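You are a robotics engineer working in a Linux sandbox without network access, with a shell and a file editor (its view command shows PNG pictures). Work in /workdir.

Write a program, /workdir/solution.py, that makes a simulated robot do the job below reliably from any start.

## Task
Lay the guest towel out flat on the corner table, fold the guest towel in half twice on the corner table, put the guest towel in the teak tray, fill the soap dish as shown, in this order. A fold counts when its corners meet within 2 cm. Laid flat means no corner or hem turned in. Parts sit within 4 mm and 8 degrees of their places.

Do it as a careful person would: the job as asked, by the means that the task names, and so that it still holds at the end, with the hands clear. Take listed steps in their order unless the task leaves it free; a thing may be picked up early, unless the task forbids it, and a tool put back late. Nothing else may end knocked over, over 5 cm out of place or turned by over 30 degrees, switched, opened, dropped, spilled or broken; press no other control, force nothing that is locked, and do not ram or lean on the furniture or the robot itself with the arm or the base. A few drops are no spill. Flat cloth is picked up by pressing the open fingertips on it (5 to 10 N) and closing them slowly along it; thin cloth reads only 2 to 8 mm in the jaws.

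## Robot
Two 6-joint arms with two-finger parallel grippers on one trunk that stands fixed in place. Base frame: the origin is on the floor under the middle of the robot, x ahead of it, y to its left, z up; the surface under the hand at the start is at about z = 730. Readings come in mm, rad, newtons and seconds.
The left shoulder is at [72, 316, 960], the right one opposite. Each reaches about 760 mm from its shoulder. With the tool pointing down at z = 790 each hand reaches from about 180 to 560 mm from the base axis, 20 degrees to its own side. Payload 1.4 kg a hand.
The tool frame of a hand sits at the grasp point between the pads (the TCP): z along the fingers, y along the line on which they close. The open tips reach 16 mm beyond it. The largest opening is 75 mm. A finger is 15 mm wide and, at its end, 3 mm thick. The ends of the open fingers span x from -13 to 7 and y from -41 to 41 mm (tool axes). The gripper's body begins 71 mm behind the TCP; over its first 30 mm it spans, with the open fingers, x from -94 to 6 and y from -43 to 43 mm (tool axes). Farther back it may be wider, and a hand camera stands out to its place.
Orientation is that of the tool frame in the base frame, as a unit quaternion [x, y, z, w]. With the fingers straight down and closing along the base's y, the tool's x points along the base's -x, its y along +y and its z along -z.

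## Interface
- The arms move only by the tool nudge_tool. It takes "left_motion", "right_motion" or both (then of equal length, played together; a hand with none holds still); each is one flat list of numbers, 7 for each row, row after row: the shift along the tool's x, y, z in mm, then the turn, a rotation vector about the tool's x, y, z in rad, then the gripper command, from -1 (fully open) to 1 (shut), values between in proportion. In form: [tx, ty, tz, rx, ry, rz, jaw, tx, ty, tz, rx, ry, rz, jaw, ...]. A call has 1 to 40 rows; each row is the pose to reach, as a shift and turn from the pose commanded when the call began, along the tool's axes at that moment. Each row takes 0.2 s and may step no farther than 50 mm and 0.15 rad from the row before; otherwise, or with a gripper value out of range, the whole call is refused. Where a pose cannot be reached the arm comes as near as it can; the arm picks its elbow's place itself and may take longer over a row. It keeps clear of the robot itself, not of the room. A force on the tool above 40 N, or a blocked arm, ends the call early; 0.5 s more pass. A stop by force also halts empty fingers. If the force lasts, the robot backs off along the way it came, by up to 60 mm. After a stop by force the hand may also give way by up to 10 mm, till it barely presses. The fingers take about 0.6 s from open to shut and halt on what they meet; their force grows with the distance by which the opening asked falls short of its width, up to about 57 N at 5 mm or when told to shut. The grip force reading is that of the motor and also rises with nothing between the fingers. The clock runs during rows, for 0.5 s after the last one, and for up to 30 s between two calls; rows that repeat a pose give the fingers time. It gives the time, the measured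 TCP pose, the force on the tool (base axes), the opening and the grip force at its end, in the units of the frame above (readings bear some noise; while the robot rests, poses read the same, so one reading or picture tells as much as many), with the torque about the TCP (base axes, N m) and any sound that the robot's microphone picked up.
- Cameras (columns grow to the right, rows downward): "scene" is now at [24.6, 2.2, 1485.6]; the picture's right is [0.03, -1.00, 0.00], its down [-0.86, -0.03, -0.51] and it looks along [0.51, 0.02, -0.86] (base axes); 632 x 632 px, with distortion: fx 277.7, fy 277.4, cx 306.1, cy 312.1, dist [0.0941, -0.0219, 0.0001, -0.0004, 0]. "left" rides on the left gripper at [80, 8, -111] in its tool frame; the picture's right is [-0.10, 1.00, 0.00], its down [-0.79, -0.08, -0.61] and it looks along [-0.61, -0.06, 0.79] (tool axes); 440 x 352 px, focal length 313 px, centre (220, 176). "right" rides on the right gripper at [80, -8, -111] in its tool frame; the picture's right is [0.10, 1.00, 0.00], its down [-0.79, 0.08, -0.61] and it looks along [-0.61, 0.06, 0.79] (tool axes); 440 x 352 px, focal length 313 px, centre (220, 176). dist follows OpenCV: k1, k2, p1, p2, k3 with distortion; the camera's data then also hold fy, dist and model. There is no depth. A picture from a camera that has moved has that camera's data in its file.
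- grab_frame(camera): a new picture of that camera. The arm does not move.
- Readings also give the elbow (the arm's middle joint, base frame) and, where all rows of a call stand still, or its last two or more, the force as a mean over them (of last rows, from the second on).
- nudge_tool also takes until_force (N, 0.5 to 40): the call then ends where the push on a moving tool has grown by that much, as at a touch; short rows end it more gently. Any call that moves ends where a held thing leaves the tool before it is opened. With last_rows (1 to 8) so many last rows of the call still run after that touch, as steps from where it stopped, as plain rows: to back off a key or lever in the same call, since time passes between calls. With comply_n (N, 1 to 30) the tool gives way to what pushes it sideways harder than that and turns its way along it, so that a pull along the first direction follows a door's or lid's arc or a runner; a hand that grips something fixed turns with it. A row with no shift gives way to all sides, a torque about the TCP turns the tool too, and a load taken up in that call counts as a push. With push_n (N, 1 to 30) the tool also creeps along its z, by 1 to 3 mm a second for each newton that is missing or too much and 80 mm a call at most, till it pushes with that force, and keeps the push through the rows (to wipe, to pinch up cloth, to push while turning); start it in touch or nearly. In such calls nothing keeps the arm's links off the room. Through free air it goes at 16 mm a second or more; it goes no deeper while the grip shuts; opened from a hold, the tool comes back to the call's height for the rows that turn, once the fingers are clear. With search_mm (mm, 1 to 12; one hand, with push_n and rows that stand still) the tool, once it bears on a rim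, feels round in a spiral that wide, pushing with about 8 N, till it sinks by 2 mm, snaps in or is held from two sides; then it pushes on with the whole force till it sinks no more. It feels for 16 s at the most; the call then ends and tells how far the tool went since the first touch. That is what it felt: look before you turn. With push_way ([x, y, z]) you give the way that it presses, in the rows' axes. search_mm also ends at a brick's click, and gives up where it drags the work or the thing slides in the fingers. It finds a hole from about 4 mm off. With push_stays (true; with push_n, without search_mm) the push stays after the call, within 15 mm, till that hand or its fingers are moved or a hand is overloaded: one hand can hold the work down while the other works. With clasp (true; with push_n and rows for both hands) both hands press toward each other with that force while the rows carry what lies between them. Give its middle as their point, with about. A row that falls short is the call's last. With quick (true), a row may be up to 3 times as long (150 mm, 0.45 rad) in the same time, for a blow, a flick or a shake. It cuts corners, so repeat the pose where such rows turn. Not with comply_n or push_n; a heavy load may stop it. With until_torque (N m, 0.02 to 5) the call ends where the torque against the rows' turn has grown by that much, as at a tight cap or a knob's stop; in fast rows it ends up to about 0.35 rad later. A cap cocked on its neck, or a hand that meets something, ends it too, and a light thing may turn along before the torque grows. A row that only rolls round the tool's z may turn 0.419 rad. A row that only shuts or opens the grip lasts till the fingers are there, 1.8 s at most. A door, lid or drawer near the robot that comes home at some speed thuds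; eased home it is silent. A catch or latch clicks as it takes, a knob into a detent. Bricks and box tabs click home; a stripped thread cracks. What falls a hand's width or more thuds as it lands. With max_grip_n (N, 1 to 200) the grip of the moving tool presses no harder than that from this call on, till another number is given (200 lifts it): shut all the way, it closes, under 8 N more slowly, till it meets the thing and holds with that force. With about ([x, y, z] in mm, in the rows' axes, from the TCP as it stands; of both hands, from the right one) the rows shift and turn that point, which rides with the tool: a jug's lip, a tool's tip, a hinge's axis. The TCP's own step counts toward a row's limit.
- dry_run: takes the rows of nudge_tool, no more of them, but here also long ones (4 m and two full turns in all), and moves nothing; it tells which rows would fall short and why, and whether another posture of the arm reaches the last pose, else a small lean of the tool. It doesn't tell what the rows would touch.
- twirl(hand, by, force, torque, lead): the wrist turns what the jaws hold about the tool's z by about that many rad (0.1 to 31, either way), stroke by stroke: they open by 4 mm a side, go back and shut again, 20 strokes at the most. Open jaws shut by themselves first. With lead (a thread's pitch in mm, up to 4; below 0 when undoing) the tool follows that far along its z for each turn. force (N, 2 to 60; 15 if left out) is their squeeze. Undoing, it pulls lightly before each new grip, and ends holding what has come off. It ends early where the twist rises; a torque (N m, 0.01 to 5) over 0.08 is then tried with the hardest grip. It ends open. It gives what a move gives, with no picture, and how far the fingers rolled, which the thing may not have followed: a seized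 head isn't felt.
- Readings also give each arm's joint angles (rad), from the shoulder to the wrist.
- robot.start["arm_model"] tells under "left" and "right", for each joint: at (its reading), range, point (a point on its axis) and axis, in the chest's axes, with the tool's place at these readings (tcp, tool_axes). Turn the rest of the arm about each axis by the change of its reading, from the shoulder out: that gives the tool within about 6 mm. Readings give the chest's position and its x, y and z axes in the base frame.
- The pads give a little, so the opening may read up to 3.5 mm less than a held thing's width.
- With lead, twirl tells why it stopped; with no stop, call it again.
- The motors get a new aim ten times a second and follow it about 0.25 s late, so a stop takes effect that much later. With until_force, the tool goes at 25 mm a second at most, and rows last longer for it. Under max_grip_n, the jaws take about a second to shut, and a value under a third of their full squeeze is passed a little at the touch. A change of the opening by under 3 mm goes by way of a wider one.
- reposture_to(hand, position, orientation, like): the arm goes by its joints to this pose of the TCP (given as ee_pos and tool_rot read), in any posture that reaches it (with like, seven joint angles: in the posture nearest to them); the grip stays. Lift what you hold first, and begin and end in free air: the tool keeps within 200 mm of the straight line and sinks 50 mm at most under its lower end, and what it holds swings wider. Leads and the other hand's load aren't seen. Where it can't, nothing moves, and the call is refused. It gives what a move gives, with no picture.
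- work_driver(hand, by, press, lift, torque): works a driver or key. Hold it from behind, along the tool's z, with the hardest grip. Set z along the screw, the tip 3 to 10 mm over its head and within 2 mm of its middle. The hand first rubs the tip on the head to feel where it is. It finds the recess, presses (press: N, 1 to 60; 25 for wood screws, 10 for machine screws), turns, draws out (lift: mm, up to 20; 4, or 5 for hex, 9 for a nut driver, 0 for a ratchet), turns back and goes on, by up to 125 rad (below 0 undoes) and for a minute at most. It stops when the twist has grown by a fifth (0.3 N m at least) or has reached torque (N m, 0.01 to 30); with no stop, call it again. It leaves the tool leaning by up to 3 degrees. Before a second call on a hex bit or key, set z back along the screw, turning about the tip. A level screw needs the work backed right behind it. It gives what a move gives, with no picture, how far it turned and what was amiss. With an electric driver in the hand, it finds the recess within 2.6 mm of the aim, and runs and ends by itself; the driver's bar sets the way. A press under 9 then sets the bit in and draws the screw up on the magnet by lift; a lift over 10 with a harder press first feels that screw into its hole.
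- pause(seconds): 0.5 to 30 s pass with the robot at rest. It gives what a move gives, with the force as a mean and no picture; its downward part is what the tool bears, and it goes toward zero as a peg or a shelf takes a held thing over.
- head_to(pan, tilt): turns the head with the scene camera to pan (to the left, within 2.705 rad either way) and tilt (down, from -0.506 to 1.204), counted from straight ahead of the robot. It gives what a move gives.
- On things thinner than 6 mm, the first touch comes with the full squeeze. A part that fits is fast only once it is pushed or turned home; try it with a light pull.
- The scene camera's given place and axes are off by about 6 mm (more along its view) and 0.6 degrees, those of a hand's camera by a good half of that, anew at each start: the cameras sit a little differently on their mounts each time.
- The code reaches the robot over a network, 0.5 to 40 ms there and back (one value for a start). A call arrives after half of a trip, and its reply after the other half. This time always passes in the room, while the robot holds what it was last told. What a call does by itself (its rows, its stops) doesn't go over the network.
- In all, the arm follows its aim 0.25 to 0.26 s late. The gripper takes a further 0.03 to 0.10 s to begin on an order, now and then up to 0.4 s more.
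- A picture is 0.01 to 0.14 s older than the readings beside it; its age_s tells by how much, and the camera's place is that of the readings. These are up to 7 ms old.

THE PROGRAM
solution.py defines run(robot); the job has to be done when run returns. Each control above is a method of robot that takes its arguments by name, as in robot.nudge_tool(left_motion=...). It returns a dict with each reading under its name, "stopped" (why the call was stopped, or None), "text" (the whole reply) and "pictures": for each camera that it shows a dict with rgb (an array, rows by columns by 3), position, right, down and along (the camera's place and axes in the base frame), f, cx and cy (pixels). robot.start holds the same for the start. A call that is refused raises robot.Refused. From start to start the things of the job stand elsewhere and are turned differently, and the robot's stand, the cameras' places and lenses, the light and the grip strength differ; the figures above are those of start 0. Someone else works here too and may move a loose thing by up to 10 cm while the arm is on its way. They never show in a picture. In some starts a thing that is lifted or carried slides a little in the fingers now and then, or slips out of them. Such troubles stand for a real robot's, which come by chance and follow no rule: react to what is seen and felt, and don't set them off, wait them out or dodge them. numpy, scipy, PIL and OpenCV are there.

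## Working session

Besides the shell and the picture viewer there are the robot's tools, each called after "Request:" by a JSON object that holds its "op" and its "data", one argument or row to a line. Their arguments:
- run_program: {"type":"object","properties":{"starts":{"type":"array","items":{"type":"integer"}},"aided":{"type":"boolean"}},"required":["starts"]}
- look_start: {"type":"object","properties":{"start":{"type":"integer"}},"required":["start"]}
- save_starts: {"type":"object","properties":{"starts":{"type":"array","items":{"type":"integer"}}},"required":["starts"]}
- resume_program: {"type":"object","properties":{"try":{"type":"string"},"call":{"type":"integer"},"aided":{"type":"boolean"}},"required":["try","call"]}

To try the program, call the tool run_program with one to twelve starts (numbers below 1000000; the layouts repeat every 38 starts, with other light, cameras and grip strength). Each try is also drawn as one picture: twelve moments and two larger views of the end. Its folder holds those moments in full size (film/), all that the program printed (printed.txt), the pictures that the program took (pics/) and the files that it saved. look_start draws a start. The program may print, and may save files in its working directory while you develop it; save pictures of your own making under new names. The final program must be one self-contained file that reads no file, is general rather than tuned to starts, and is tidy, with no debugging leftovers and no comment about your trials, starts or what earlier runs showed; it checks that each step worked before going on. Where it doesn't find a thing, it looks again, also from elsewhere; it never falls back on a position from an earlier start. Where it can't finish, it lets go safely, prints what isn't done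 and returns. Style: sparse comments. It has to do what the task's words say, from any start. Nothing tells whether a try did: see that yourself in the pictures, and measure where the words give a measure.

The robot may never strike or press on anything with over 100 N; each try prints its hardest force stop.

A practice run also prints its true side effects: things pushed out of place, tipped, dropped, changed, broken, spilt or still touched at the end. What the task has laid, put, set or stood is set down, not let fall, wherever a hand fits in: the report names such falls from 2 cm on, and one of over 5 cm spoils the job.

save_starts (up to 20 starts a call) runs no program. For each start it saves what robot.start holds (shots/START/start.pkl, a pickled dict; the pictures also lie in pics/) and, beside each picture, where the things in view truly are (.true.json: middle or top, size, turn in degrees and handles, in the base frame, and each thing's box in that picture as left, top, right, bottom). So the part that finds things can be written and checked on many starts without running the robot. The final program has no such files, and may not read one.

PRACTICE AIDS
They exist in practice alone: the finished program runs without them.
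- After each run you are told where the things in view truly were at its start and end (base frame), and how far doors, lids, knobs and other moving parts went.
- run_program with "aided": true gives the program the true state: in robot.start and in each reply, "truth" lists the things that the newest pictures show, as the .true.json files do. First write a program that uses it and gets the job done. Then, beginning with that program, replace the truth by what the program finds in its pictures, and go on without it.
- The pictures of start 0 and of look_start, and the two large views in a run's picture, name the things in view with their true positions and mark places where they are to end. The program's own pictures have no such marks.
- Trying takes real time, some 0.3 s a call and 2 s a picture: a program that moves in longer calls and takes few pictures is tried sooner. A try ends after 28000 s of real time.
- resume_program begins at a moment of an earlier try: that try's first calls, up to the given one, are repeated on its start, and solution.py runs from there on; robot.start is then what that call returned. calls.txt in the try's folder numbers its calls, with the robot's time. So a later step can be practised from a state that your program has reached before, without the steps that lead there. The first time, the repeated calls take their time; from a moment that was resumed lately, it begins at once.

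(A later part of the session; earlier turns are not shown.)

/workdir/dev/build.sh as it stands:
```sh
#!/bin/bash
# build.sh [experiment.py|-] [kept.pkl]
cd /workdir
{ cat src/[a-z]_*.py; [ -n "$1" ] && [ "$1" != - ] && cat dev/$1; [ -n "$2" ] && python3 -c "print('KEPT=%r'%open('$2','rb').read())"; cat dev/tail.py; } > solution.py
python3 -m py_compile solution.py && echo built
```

View /workdir/v/s.png

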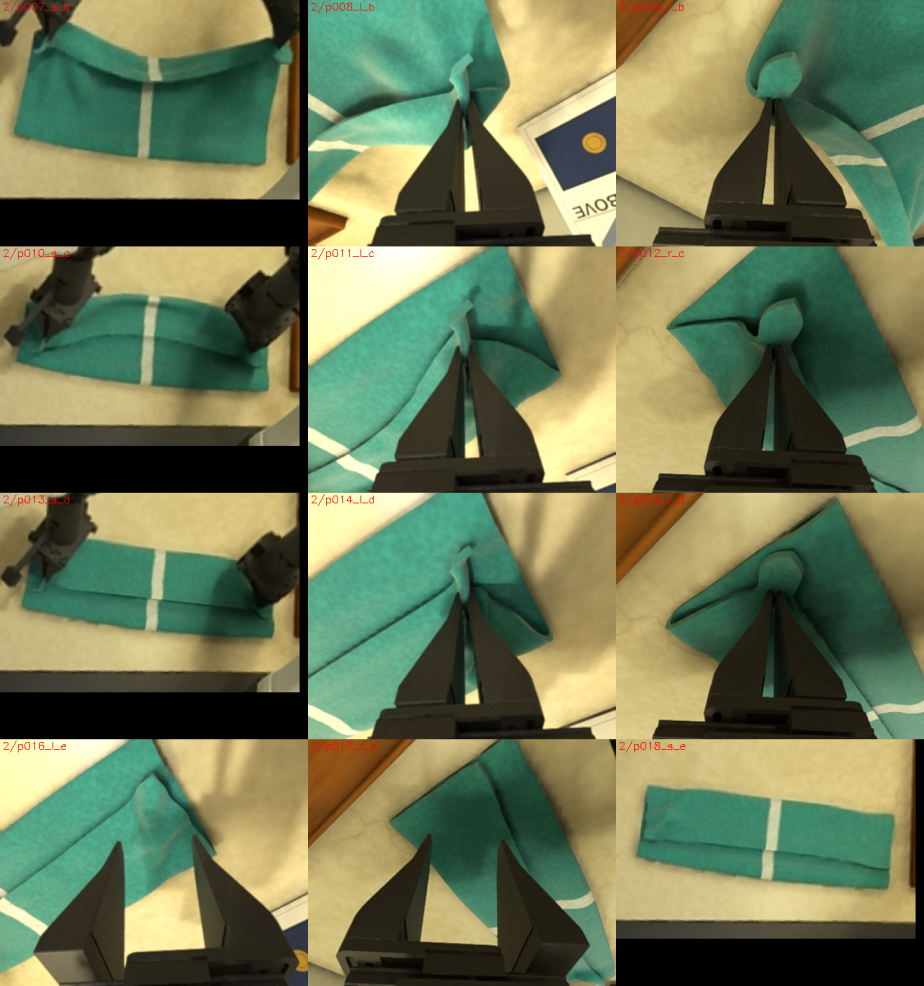

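```bash
cd /workdir; ls; ls src dev runs; wc -l src/*; cat build.sh; cat src/a_geom.py src/b_vision.py
```

```text
__pycache__
dev
pics
runs
shots
solution.py
src
start0
v
dev:
base0.py
build.sh
col.py
dishfits.pkl
e1.py
e2.py
e3.py
e4.py
e5.py
e6.py
e7.py
feas.py
fit0.py
kin0.py
lamp.py
lay.py
load.py
mont.py
sh.py
show.py
t_corner.py
t_site.py
t_survey.py
tail.py
tops.py
x1.py
x2.py
x3.py
x4.py
x5.py
z.py

runs:
003_start0
004_start34
005_start34
006_start34
007_start34
008_start34
009_start34
010_start34
011_start0
011_start14
011_start18
011_start22
011_start3
011_start31
011_start33
011_start6
012_start17
012_start2
012_start24
012_start25
012_start35
012_start9
013_start2
014_start2
015_start2
016_start2

src:
a_geom.py
b_vision.py
c_motion.py
d_clothvision.py
e_bench.py
g_towel.py
  149 src/a_geom.py
  189 src/b_vision.py
  190 src/c_motion.py
   71 src/d_clothvision.py
   97 src/e_bench.py
  183 src/g_towel.py
  879 total
"""Lays out a guest towel, folds it twice, puts it in the tray and fills the soap dish.

Lengths are in mm, angles in rad. A pose is (x, y, z, heading, lean_x, lean_y): the hand
camera looks along the heading, and the lean is the way the fingers point off the vertical.
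"""
import cv2
import numpy as np
from scipy import ndimage
from scipy.optimize import least_squares
from scipy.spatial.transform import Rotation

TABLE_Z = 730.0
TABLE_SIZE = (590.0, 1130.0)
TOWEL_LENGTH, TOWEL_WIDTH = 500.0, 300.0
SIZES = {"tray": (320.0, 220.0, 28.0), "dish": (107.0, 67.0, 17.0), "lid": (107.0, 67.0, 33.0),
         "drainer": (96.0, 56.0, 22.0), "bar": (68.0, 40.0, 21.0)}
COLOURS = {"tray": "wood", "dish": "blue", "lid": "blue", "drainer": "wood", "bar": "pink"}
KNOB_HEIGHT = 45.0
CARD_WIDTH, CARD_HEIGHT, CARD_SLOPE = 420.0, 265.0, 0.362

SIDES = ("left", "right")
BASES = {"left": np.array([60.0, 300.0]), "right": np.array([60.0, -300.0])}
PLATE_FRONT, PLATE_SIDE, PLATE_Z = 160.0, 420.0, 893.0
TIP = 16.0
OPEN, SHUT = 75.0, 0.0
UP = np.array([0.0, 0.0, 1.0])
DOWN = np.diag([-1.0, 1.0, -1.0])


class Trouble(Exception):
    """A step did not work out."""


# ---------------------------------------------------------------- geometry

def norm(v):
    return np.linalg.norm(v, axis=-1)


def unit(v):
    return v / np.maximum(norm(v), 1e-9)[..., None]


def way(angle):
    return np.stack([np.cos(angle), np.sin(angle)], -1)


def angle_of(v):
    return np.arctan2(v[..., 1], v[..., 0])


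def across(v):
    return np.stack([-v[..., 1], v[..., 0]], -1)


def wrap(angle, period=2 * np.pi):
    return (angle + period / 2) % period - period / 2


def at_height(xy, z):
    xy = np.asarray(xy, float)
    return np.concatenate([xy, np.broadcast_to(z, xy.shape[:-1])[..., None]], -1)


def rot(vector):
    return Rotation.from_rotvec(vector).as_matrix()


def rot_z(angle):
    return rot(np.multiply.outer(angle, UP))


def rot_vector(matrix):
    return Rotation.from_matrix(matrix).as_rotvec()


def product(*axes):
    return np.stack(np.meshgrid(*axes, indexing="ij"), -1).reshape(-1, len(axes))


def climb(score, start, steps, halvings=3):
    """Maximises score by moving one coordinate at a time."""
    best, top = np.array(start, float), score(np.array(start, float))
    for scale in 0.5 ** np.arange(halvings + 1):
        for _ in range(12):
            trials = best + scale * np.vstack([np.diag(steps), -np.diag(steps)])
            values = [score(trial) for trial in trials]
            if max(values) <= top:
                break
            best, top = trials[np.argmax(values)], max(values)
    return best, top


class Rect:
    """A rectangle on the table; size[0] runs along yaw."""

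    def __init__(self, centre, yaw, size):
        self.centre, self.yaw = np.array(centre[:2], float), float(yaw)
        self.size = np.array(size[:2], float)
        self.axes = np.array([way(self.yaw), across(way(self.yaw))])

    def world(self, local):
        return self.centre + np.asarray(local, float) @ self.axes

    def local(self, xy):
        return (np.asarray(xy, float) - self.centre) @ self.axes.T

    def corners(self):
        return self.world(np.array([[1, 1], [1, -1], [-1, -1], [-1, 1]]) * self.size / 2)

    def outline(self, count=8):
        corners = self.corners()
        return np.linspace(corners, np.roll(corners, -1, 0), count, endpoint=False, axis=1).reshape(-1, 2)

    def grown(self, margin):
        return Rect(self.centre, self.yaw, self.size + 2 * np.asarray(margin))

    def distance(self, xy):
        return box_distance(self.local(xy), self.size / 2)

    def gap(self, other):
        return min(self.distance(other.outline()).min(), other.distance(self.outline()).min())


def box_distance(local, half):
    excess = np.abs(local) - half
    return norm(np.maximum(excess, 0)) + np.minimum(excess.max(-1), 0)


class Grid:
    """Cells over a Rect: columns along its first axis, rows along its second."""

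    def __init__(self, rect, step):
        self.rect, self.step = rect, step
        columns, rows = (rect.size / step).astype(int)
        self.shape = rows, columns
        self.points = self.xy(np.dstack(np.meshgrid(np.arange(columns), np.arange(rows))))

    def xy(self, cells):
        return self.rect.world(np.asarray(cells) * self.step - self.rect.size / 2)

    def cells(self, xy):
        return (self.rect.local(xy) + self.rect.size / 2) / self.step

    def peak(self, image):
        _, value, _, cell = cv2.minMaxLoc(image)
        return value, self.xy(cell)


# ---------------------------------------------------------------- pictures

def sample(image, uv):
    """Interpolates the image at pixel places; zero outside it."""
    flat = np.asarray(uv, np.float32).reshape(-1, 2)
    count = len(flat)
    flat = np.pad(flat, ((0, -count % 512), (0, 0))).reshape(-1, 512, 2)
    values = cv2.remap(image, np.clip(flat, -9, 9999), None, cv2.INTER_LINEAR)
    return values.reshape((-1,) + image.shape[2:])[:count].reshape(np.shape(uv)[:-1] + image.shape[2:])


def ramp(values, zero, one):
    return np.clip((values - zero) / (one - zero), 0, 1).astype(np.float32)


def disc(radius):
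    return cv2.getStructuringElement(cv2.MORPH_ELLIPSE, (2 * int(round(radius)) + 1,) * 2)


class View:
    """A picture with its camera, and for each colour how surely a pixel has it."""

    def __init__(self, picture):
        self.rgb = cv2.GaussianBlur(np.asarray(picture["rgb"], np.float32), (0, 0), 0.6)
        self.eye = np.array(picture["position"], float)
        self.axes = np.array([picture["right"], picture["down"], picture["along"]], float).T
        self.focal = np.array([picture["f"], picture.get("fy", picture["f"])], float)
        self.centre = np.array([picture["cx"], picture["cy"]], float)
        self.lens = np.array(picture.get("dist", np.zeros(5)), float)
        self.colours = self._classify()

    def _classify(self):
        red, green, blue = np.moveaxis(np.log(self.rgb + 4), -1, 0)
        warm, cool = red - green, blue - green
        ahead = at_height(product(np.arange(220, 660, 5), np.arange(-500, 600, 5)), TABLE_Z)
        tints = self.read(np.dstack([warm, cool, green]), ahead)
        table = np.array([0.09, -0.39, 5.1])
        tints = tints[(np.abs(tints - table) < [0.14, 0.2, 0.9]).all(1)]
        if len(tints) > 30:
            table = np.median(tints[tints[:, 2] >= np.median(tints[:, 2])], 0)
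        warm, cool, light = warm - table[0], cool - table[1], green - table[2]
        lit = ramp(light, -2.7, -2.3)
        self.light = light
        return {
            "teal": ramp(warm, -0.2, -0.42) * ramp(cool + warm, 0.1, -0.1) * lit,
            "blue": ramp(cool + warm, 0.0, 0.15) * ramp(cool - warm, 0.45, 0.62) * lit,
            "wood": ramp(warm, 0.12, 0.26) * ramp(cool, -0.08, -0.22),
            "brass": ramp(warm - cool, -0.1, 0.4),
            "pink": ramp(warm + cool, 0.1, 0.22) * ramp(warm, 0.04, 0.1) * ramp(light, -1.1, -0.8),
            "beige": ramp(np.abs(warm), 0.16, 0.08) * ramp(np.abs(warm + cool), 0.22, 0.1) * ramp(light, -0.8, -0.3),
        }

    def pixels(self, points):
        seen = (np.asarray(points, float) - self.eye) @ self.axes
        x, y = np.moveaxis(seen[..., :2] / np.maximum(seen[..., 2:], 1), -1, 0)
        k1, k2, p1, p2, k3 = self.lens
        r2 = np.minimum(x * x + y * y, 3.5)
        gain = 1 + r2 * (k1 + r2 * (k2 + r2 * k3))
        bent = [x * gain + 2 * p1 * x * y + p2 * (r2 + 2 * x * x), y * gain + p1 * (r2 + 2 * y * y) + 2 * p2 * x * y]
        return np.stack(bent, -1) * self.focal + self.centre

    def read(self, image, points):
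        return sample(image, self.pixels(points))

    def chart(self, image, grid, z):
        """The image as seen from straight above, true to scale at height z."""
        return self.read(image, at_height(grid.points, z))

    def cover(self, points):
        """Marks the pixels that the hull of these points covers."""
        seen = (points - self.eye) @ self.axes
        flat = np.float32(seen[:, :2] / np.maximum(seen[:, 2:], 1))
        hull = points[cv2.convexHull(flat, returnPoints=False)[:, 0]]
        border = self.pixels(np.linspace(hull, np.roll(hull, -1, 0), 12, axis=1).reshape(-1, 3))
        mask = np.zeros(self.rgb.shape[:2], np.float32)
        return cv2.fillPoly(mask, [np.round(16 * np.clip(border, -2000, 2000)).astype(np.int32)], 1, shift=4)


def box_points(rect, height):
    return np.vstack([at_height(rect.corners(), TABLE_Z), at_height(rect.corners(), TABLE_Z + height)])


def plate_cover(view):
    plate = product([-60, PLATE_FRONT + 10], [-PLATE_SIDE - 10, PLATE_SIDE + 10])
    return view.cover(at_height(plate, PLATE_Z))


def find_table(view):
    """The table top, by the drop in brightness across its four edges."""
    shown = 1 - plate_cover(view)
    layers = np.dstack([view.light, view.colours["beige"], shown])

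    def drop(inner, outer):
        fall = np.clip(inner[..., 0] - outer[..., 0], -0.1, 0.4)
        return fall * (0.3 + inner[..., 1]) * (inner[..., 2] * outer[..., 2] > 0.99)

    step, found = 6.0, []
    depth, length = (np.array(TABLE_SIZE) / step).astype(int)
    for yaw in np.radians(np.arange(-60, 61, 1.5)):
        grid = Grid(Rect(500 * way(yaw), yaw, (1200, 2400)), step)
        chart, total = view.chart(layers, grid, TABLE_Z), 0
        for axis, half, extent in ((1, depth // 2, (1, length)), (0, length // 2, (depth, 1))):
            for sign in (1, -1):
                edge = drop(np.roll(chart, 2 * sign, axis), np.roll(chart, -sign, axis))
                total = total + np.roll(cv2.blur(edge, extent), -sign * half, axis)
        total += 0.5 * cv2.blur(chart[..., 1], (depth, length))
        fits = grid.rect.grown(-np.array(TABLE_SIZE) / 2).distance(grid.points) < -20
        found.append(grid.peak(total * fits) + (yaw,))
    _, centre, yaw = max(found, key=lambda item: item[0])

    def score(guess):
        rect = Rect(guess, guess[2], TABLE_SIZE)
        rings = [[rect.grown(sign * margin).outline(60) for margin in (4, 8, 14)] for sign in (-1, 1)]
        return drop(*view.read(layers, at_height(rings, TABLE_Z))).mean()

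    best, value = climb(score, [*centre, yaw], [8, 8, 0.02])
    return Rect(best, best[2], TABLE_SIZE) if value > 0.05 else None


def card_points(foot, yaw, spots):
    """Places on the leaflet's face, given as (to the left, up) from the middle of its foot."""
    left, up = np.moveaxis(np.asarray(spots, float), -1, 0)
    xy = np.multiply.outer(left, across(way(yaw))) + np.multiply.outer(up * CARD_SLOPE, way(yaw))
    return at_height(np.asarray(foot)[..., None, :2] + xy, TABLE_Z + up)


def find_card(view, table):
    """The leaflet's foot line, by the pattern of its pictures."""
    patch = product([-24, 0, 24], [-14, 0, 14])
    blue = np.vstack([patch + spot for spot in ((115, 195), (125, 82), (-5, 75), (-165, 72), (-110, 72))])
    wood = patch * 0.6 + (-22, 208)
    blank = np.vstack([product([58, -66, -205], [50, 75, 100]), product(np.linspace(-190, 190, 12), [12, 135])])
    inks = cv2.GaussianBlur(np.dstack([view.colours["blue"], view.colours["wood"]]), (0, 0), 1.5)

    def score(foot, yaw):
        ink = [view.read(inks, card_points(foot, yaw, spots)) for spots in (blue, wood, blank)]
        return ink[0][..., 0].mean(-1) + 0.3 * ink[1][..., 1].mean(-1) - ink[2].sum(-1).mean(-1)

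    feet = table.world(product(np.arange(-20, 220, 8), np.arange(-360, 480, 8)))
    trials = [(score(feet, yaw), yaw) for yaw in table.yaw + np.arange(-0.3, 0.31, 0.1)]
    values, yaw = max(trials, key=lambda trial: trial[0].max())
    best, value = climb(lambda guess: score(guess, guess[2]), [*feet[values.argmax()], yaw], [4, 4, 0.04])
    return Rect(best, best[2], (0, CARD_WIDTH)) if value > 0.25 else None


def find_box(view, evidence, table, name):
    """Where the thing's outline in the picture holds the most evidence."""
    size, grid = SIZES[name], Grid(table.grown(30), 5.0)
    chart, found, knob = view.chart(evidence, grid, TABLE_Z + size[2] / 2), [], 0
    if name == "lid":
        brass = view.chart(view.colours["brass"], grid, TABLE_Z + KNOB_HEIGHT)
        blue = view.chart(np.maximum(evidence, 0), grid, TABLE_Z + size[2])
        knob = cv2.blur(brass, (3, 3)) * ramp(cv2.blur(blue, (11, 11)), 0.4, 0.65)
    stamp = Grid(Rect((0, 0), table.yaw, [10 * np.ceil(norm(size[:2]) / 10)] * 2), grid.step)
    for yaw in np.radians(np.arange(0, 180, 10)):
        kernel = ramp(Rect((0, 0), yaw, size).distance(stamp.points), 5, 0)
        found.append(grid.peak(cv2.filter2D(chart, -1, kernel / kernel.sum()) + knob) + (yaw,))
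    share, centre, yaw = max(found, key=lambda item: item[0])

    grid = Grid(Rect(centre, 0, [1.8 * size[0]] * 2), size[0] / 130)
    chart = view.chart(evidence, grid, TABLE_Z)

    def score(guess):
        rays = box_points(Rect(guess, guess[2], size), size[2]) - view.eye
        shadow = (view.eye + rays * (TABLE_Z - view.eye[2]) / rays[:, 2:])[:, :2]
        hull = cv2.convexHull(np.round(16 * grid.cells(shadow)).astype(np.int32))
        return (cv2.fillConvexPoly(np.zeros_like(chart), hull, 1, shift=4) * chart).sum()

    best, _ = climb(score, [*centre, yaw], [4, 4, 0.08])
    return Rect(best, best[2], size), share


def find_things(view, table, card, stacked=()):
    """The tray and the soap set; the parts named in stacked lie in the dish already."""
    face = product([-CARD_WIDTH / 2, CARD_WIDTH / 2], [25, CARD_HEIGHT])
    free = view.cover(box_points(table, 30)) * (1 - view.cover(card_points(card.centre, card.yaw, face)))
    free *= 1 - plate_cover(view)
    things = {}
    for name in ("tray", "lid", "dish", "drainer", "bar"):
        if name not in stacked:
            parts = (name, *stacked) if name == "dish" else (name,)
            shade = np.max([view.colours[COLOURS[part]] for part in parts], 0)
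            rect, share = find_box(view, shade * free - view.colours["beige"], table, name)
            if share > 0.2:
                things[name] = rect
                free *= 1 - view.cover(box_points(rect.grown(3), SIZES[name][2]))
    return things

cat: build.sh: No such file or directory
```

```bash
cd /workdir; cat src/c_motion.py src/d_clothvision.py
```

```text
# ---------------------------------------------------------------- arms

FINGER_BALLS = [(-3, y, 0, 14) for y in (-28, 28)] + [(-12, y, -45, 25) for y in (-42, 42)]
BODY_BALLS = [(-15, -42, -88, 28), (-15, 42, -88, 28), (-62, -14, -102, 36), (-62, 14, -102, 36),
              (-44, 0, -166, 42), (86, 0, -118, 30)]
BALLS = np.array(FINGER_BALLS + BODY_BALLS, float)
UPPER_ARM, FOREARM, WRIST = 264.0, 252.24, 74.0
LEANS = np.array(sorted(product(*[np.arange(-1.2, 1.21, 0.05)] * 2), key=norm))


def frame(pose):
    pose = np.asarray(pose, float)
    return rot(at_height(-across(pose[..., 4:6]), 0.0)) @ rot_z(pose[..., 3]) @ DOWN


def bearing(side, point):
    return angle_of(np.asarray(point, float)[..., :2] - BASES[side])


def make_pose(xy, z, heading, lean=(0, 0)):
    return np.array([xy[0], xy[1], z, heading, lean[0], lean[1]], float)


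def shifted(pose, xy=(0, 0), z=0):
    return pose[:6] + make_pose(xy, z, 0)


def pose_of(side, position, axes):
    lean = unit(axes[:2, 2]) * np.arccos(np.clip(-axes[2, 2], -1, 1))
    level = frame(make_pose((0, 0), 0, 0, lean)).T @ axes
    out = bearing(side, position)
    return make_pose(position, position[2], out + wrap(-angle_of(level[:, 0]) - out), lean)


def arm_chain(side, poses):
    """For each pose the slack to the joint limits (in about mm), and balls that enclose the arm."""
    axes = frame(poses)
    fingers = axes[:, :, 2]
    palm = poses[:, :3] - 166.3 * fingers - 44 * axes[:, :, 0]
    out = at_height(way(bearing(side, palm)), 0.0)
    aside = np.cross(UP, out)
    swing = np.arcsin(np.clip((fingers * aside).sum(1), -1, 1))[:, None]
    pitch = np.arctan2(-fingers[:, 2], (fingers * out).sum(1))[:, None]
    link = np.cos(pitch) * out - np.sin(pitch) * UP
    level = np.cos(swing) * aside - np.sin(swing) * link
    roll = np.arccos(np.clip((axes[:, :, 1] * level).sum(1), -1, 1))
    shoulder, wrist = at_height(BASES[side], 960.0) + 20 * out, palm - WRIST * link
    span = norm(wrist - shoulder)
    bend = np.arccos(np.clip((span ** 2 - UPPER_ARM ** 2 - FOREARM ** 2) / (2 * UPPER_ARM * FOREARM), -1, 1))
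    tip = np.arctan2(((wrist - shoulder) * out).sum(1), (wrist - shoulder)[:, 2])
    tip -= np.arctan2(FOREARM * np.sin(bend), UPPER_ARM + FOREARM * np.cos(bend))
    flex = pitch[:, 0] - tip - bend + 1.3306
    joints = np.min([2.74 - bend, 1.49 - np.abs(flex), 1.3 - np.abs(swing[:, 0]), 2.01 - roll, tip + 1.0], 0)
    elbow = shoulder + UPPER_ARM * (np.sin(tip)[:, None] * out + np.cos(tip)[:, None] * UP)
    hand = poses[:, None, :3] + BALLS[:, :3] @ axes.transpose(0, 2, 1)
    centres = np.concatenate([hand, np.stack([wrist, (wrist + elbow) / 2], 1)], 1)
    return np.minimum(509 - span, 100 * joints), centres, np.append(BALLS[:, 3], [45, 45])


class Arms:
    """Moves the hands through poses in the base frame, clear of the known obstacles."""

    def __init__(self, robot):
        self.robot, self.reading = robot, robot.start
        self.obstacles = [(Rect((PLATE_FRONT - 130, 0), 0, (260, 2 * PLATE_SIDE)), PLATE_Z - 16, PLATE_Z)]
        self.swing = {"left": 0.6, "right": 0.0}
        self.aim = {side: np.append(self.pose(side), OPEN) for side in SIDES}
        self.adrift = set(SIDES)

    def pose(self, side):
        axes = Rotation.from_quat(self.reading[side + "_tool_rot"]).as_matrix()
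        return pose_of(side, self.reading[side + "_ee_pos"], axes)

    def gap(self, side):
        return self.reading[side + "_finger_gap"]

    def slack(self, side, poses):
        """How far each pose stays from joint limits and obstacles; negative if it will not do."""
        slack, centres, radii = arm_chain(side, np.atleast_2d(poses))
        above = (centres[..., 2] - radii)[:, len(FINGER_BALLS):].min(1) - TABLE_Z
        slack = np.minimum(slack, above - 12)
        for rect, low, high in self.obstacles:
            local = at_height(rect.local(centres[..., :2]), centres[..., 2] - (low + high) / 2)
            gaps = box_distance(local, np.append(rect.size, high - low) / 2) - radii
            slack = np.minimum(slack, gaps.min(1) - 8)
        return slack

    def eased(self, side, pose):
        """The pose with as little extra lean as makes it possible."""
        for leans in (LEANS[:1], LEANS[:150], LEANS):
            trials = np.tile(pose, (len(leans), 1))
            trials[:, 4:6] += leans
            slack = np.minimum(self.slack(side, trials), 0)
            if slack.max() == 0:
                break
        return trials[slack.argmax()]

    def stance(self, side, point, headings, costs=0, cant=0.1):
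        """The best pose at a point for one of the headings, with the fingertips nearly level, and its cost."""
        headings = np.atleast_1d(headings)
        out = bearing(side, point)
        index, ahead, aside = product(range(len(headings)), np.arange(-0.6, 0.66, 0.04), np.linspace(-cant, cant, 9)).T
        index = index.astype(int)
        heading = out + wrap(headings[index] - out)
        lean = way(heading) * ahead[:, None] + across(way(heading)) * aside[:, None]
        poses = np.column_stack([np.tile(point, (len(index), 1)), heading, lean])
        cost = np.broadcast_to(costs, headings.shape)[index] + np.abs(ahead) + 0.4 * np.abs(aside) / max(cant, 0.1)
        cost += 0.03 * np.abs(heading - out) + np.where(self.slack(side, poses) < 3, np.inf, 0)
        return poses[cost.argmin()], cost.min()

    def move(self, ways, speed=40, rest=0, **options):
        """Takes each hand through its poses, in step; a seventh number in a pose is the jaws' opening."""
        paths = {side: [self.aim[side]] for side in ways}
        for goals in zip(*[np.atleast_2d(poses) if isinstance(poses, np.ndarray) else poses for poses in ways.values()]):
            legs = [(paths[side][-1], self.eased(side, np.append(goal, paths[side][-1][6])[:7]))
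                    for side, goal in zip(ways, goals)]
            count = max(self._rows_for(start, end, speed) for start, end in legs)
            for side, (start, end) in zip(ways, legs):
                paths[side] += [self.eased(side, pose) for pose in np.linspace(start, end, count + 1)[1:]]
        paths = np.stack([paths[side] for side in ways], 1)
        rows = []
        for start, end in zip(paths, paths[1:]):
            count = max(self._rows_for(*leg, 49, 0.148) for leg in zip(start, end))
            rows += list(np.linspace(start, end, count + 1)[1:])
        rows += rows[-1:] * rest
        return all(self._send(list(ways), np.array(rows[k:k + 40]), options) for k in range(0, len(rows), 40))

    @staticmethod
    def _rows_for(start, end, speed, turn=0.12):
        step = end - start
        return int(np.ceil(max(norm(step[:3]) / speed, abs(step[6]) / speed, 1,
                               8 * norm(rot_vector(frame(start + step / 8) @ frame(start).T)) / turn,
                               8 * norm(rot_vector(frame(end - step / 8) @ frame(end).T)) / turn)))

    def _send(self, sides, rows, options):
        motions = {}
        for side, path in zip(sides, rows.transpose(1, 0, 2)):
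            axes = frame(self.aim[side])
            steps = [(path[:, :3] - self.aim[side][:3]) @ axes, rot_vector(axes.T @ frame(path)),
                     np.clip(1 - 2 * path[:, 6:] / OPEN, -1, 1)]
            motions[side + "_motion"] = np.hstack(steps).ravel().tolist()
        self.reading = self.robot.nudge_tool(**motions, **options)
        done = not self.reading["stopped"] and "short" not in self.reading["text"]
        for side, goal in zip(sides, rows[-1]):
            self.aim[side] = goal if done else np.append(self.pose(side), goal[6])
        if not done:
            self.adrift.update(sides)
        return done

    def grip(self, sides, opening, speed=25, **options):
        return self.move({side: np.append(self.aim[side][:6], opening) for side in sides}, speed, **options)

    def travel(self, goals, speed=45, safe=TABLE_Z + 100):
        """Lifts the hands, swings them round their bases and lowers them to their goals."""
        ways = {}
        for side, goal in goals.items():
            ends = np.array([self.aim[side], np.append(goal, self.aim[side][6])[:7]])
            ends[:, 2] = np.maximum(ends[:, 2], safe)
            poses = np.linspace(*ends, 4)
            radii, angles = np.linspace(*norm(ends[:, :2] - BASES[side]), 4), np.linspace(*bearing(side, ends), 4)
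            poses[:, :2] = BASES[side] + radii[:, None] * way(angles)
            ways[side] = list(poses) + [goal]
        return self.move(ways, speed)

    def settle(self, goals, tolerance=1.0, rounds=3):
        """Corrects the aim until the hands are read at their goals."""
        for _ in range(rounds):
            misses = {side: goal[:6] - self.pose(side) for side, goal in goals.items()}
            if max(max(norm(miss[:3]), 60 * norm(miss[3:])) for miss in misses.values()) < tolerance:
                break
            limit = np.repeat([15, 0.08], 3)
            self.move({side: self.aim[side][:6] + np.clip(miss, -limit, limit) for side, miss in misses.items()})

    def park(self, sides=SIDES):
        """Takes the hands out of the scene camera's view of the table."""
        goals = {}
        for side in sides:
            out = self.swing[side]
            goal = make_pose(BASES[side] + 330 * way(out), 1210, out, 1.5 * way(out))
            if norm(goal - self.aim[side][:6]) > 1:
                goals[side] = goal
        if goals:
            self.travel(goals)
        for side in self.adrift & set(goals):
            self.reading = self.robot.reposture_to(hand=side, position=goals[side][:3].tolist(),
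                                                   orientation=Rotation.from_matrix(frame(goals[side])).as_quat().tolist())
            self.aim[side] = np.append(goals[side], self.aim[side][6])
            self.adrift.remove(side)


# ---------------------------------------------------------------- seeing the towel

CLOTH_Z = TABLE_Z + 3


class Corner:
    """A tip of the towel's outline; out is the heading in which it points."""

    def __init__(self, tip, out, spread=np.pi / 2, fit=0.0):
        self.tip, self.out, self.spread, self.fit = np.array(tip[:2], float), out, spread, fit

    @property
    def quality(self):
        """Near one for a true corner that lies flat."""
        return self.fit - 0.5 * abs(self.spread - np.pi / 2)


def cloth_evidence(view):
    other = np.max([view.colours[name] for name in ("beige", "wood", "pink", "blue")], 0)
    return view.colours["teal"] - other


def fit_corner(view, guess, search=0, z=CLOTH_Z, length=70):
    """Fits a wedge to the cloth's border near a guessed corner."""
    evidence = cloth_evidence(view)

    def score(wedges, depths=(-4, -1.5, 1.5, 4)):
        wedges = np.asarray(wedges)[..., None, :]
        edge, along, depth = product([-1, 1], np.linspace(5, length, 14), depths).T
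        heading = way(wedges[..., 2] + np.pi + edge * wedges[..., 3] / 2)
        points = wedges[..., :2] + heading * along[:, None] - across(heading) * (edge * depth)[:, None]
        return (view.read(evidence, at_height(points, z)) * np.sign(depth)).mean(-1)

    offsets = np.arange(-search, search + 1, 3.0)
    trials = product(offsets, offsets, np.arange(-2, 3) * 0.1, [0]) + [*guess.tip, guess.out, guess.spread]
    best, fit = climb(score, trials[score(trials, (-7, -3, 3, 7)).argmax()], [2, 2, 0.05, 0.08])
    return Corner(best, best[2], best[3], fit)


def towel_outline(view, table):
    """Evenly spaced points round the towel, anticlockwise, with its white stripe filled in."""
    grid = Grid(table.grown(60), 2.0)
    teal = np.uint8(view.chart(view.colours["teal"], grid, CLOTH_Z) > 0.5)
    mask = cv2.morphologyEx(cv2.morphologyEx(teal, cv2.MORPH_OPEN, disc(1)), cv2.MORPH_CLOSE, disc(8))
    contours = cv2.findContours(mask, cv2.RETR_EXTERNAL, cv2.CHAIN_APPROX_NONE)[0]
    contour = max(contours, key=cv2.contourArea, default=None)
    if contour is None or cv2.contourArea(contour) < 500:
        raise Trouble("the towel is not in sight")
    points = ndimage.gaussian_filter1d(grid.xy(contour[::-1, 0]), 1, axis=0, mode="wrap")
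    run = np.cumsum(norm(points - np.roll(points, 1, 0)))
    marks = np.arange(0, run[-1], 2.0)
    return np.column_stack([np.interp(marks, run, axis, period=run[-1]) for axis in points.T])


def find_corners(view, outline):
    """The tips of an outline, the most corner-like first."""
    before, after = unit(np.roll(outline, 20, 0) - outline), unit(np.roll(outline, -20, 0) - outline)
    spread = (angle_of(before) - angle_of(after)) % (2 * np.pi)
    tips = np.flatnonzero((spread == ndimage.minimum_filter1d(spread, 31, mode="wrap")) & (spread < 2.3))
    guesses = [Corner(outline[k], angle_of(-before[k] - after[k]), spread[k]) for k in tips]
    return sorted((fit_corner(view, guess, 3, length=48) for guess in guesses), key=lambda corner: -corner.quality)


def towel_quad(view, outline):
    """The four corners of a towel that lies as a rectangle, anticlockwise."""
    box = cv2.boxPoints(cv2.minAreaRect(np.float32(outline))).astype(float)
    box = box[np.argsort(angle_of(box - box.mean(0)))]
    outs = angle_of(unit(box - np.roll(box, 1, 0)) + unit(box - np.roll(box, -1, 0)))
    return [fit_corner(view, Corner(tip, out), 24) for tip, out in zip(box, outs)]
```

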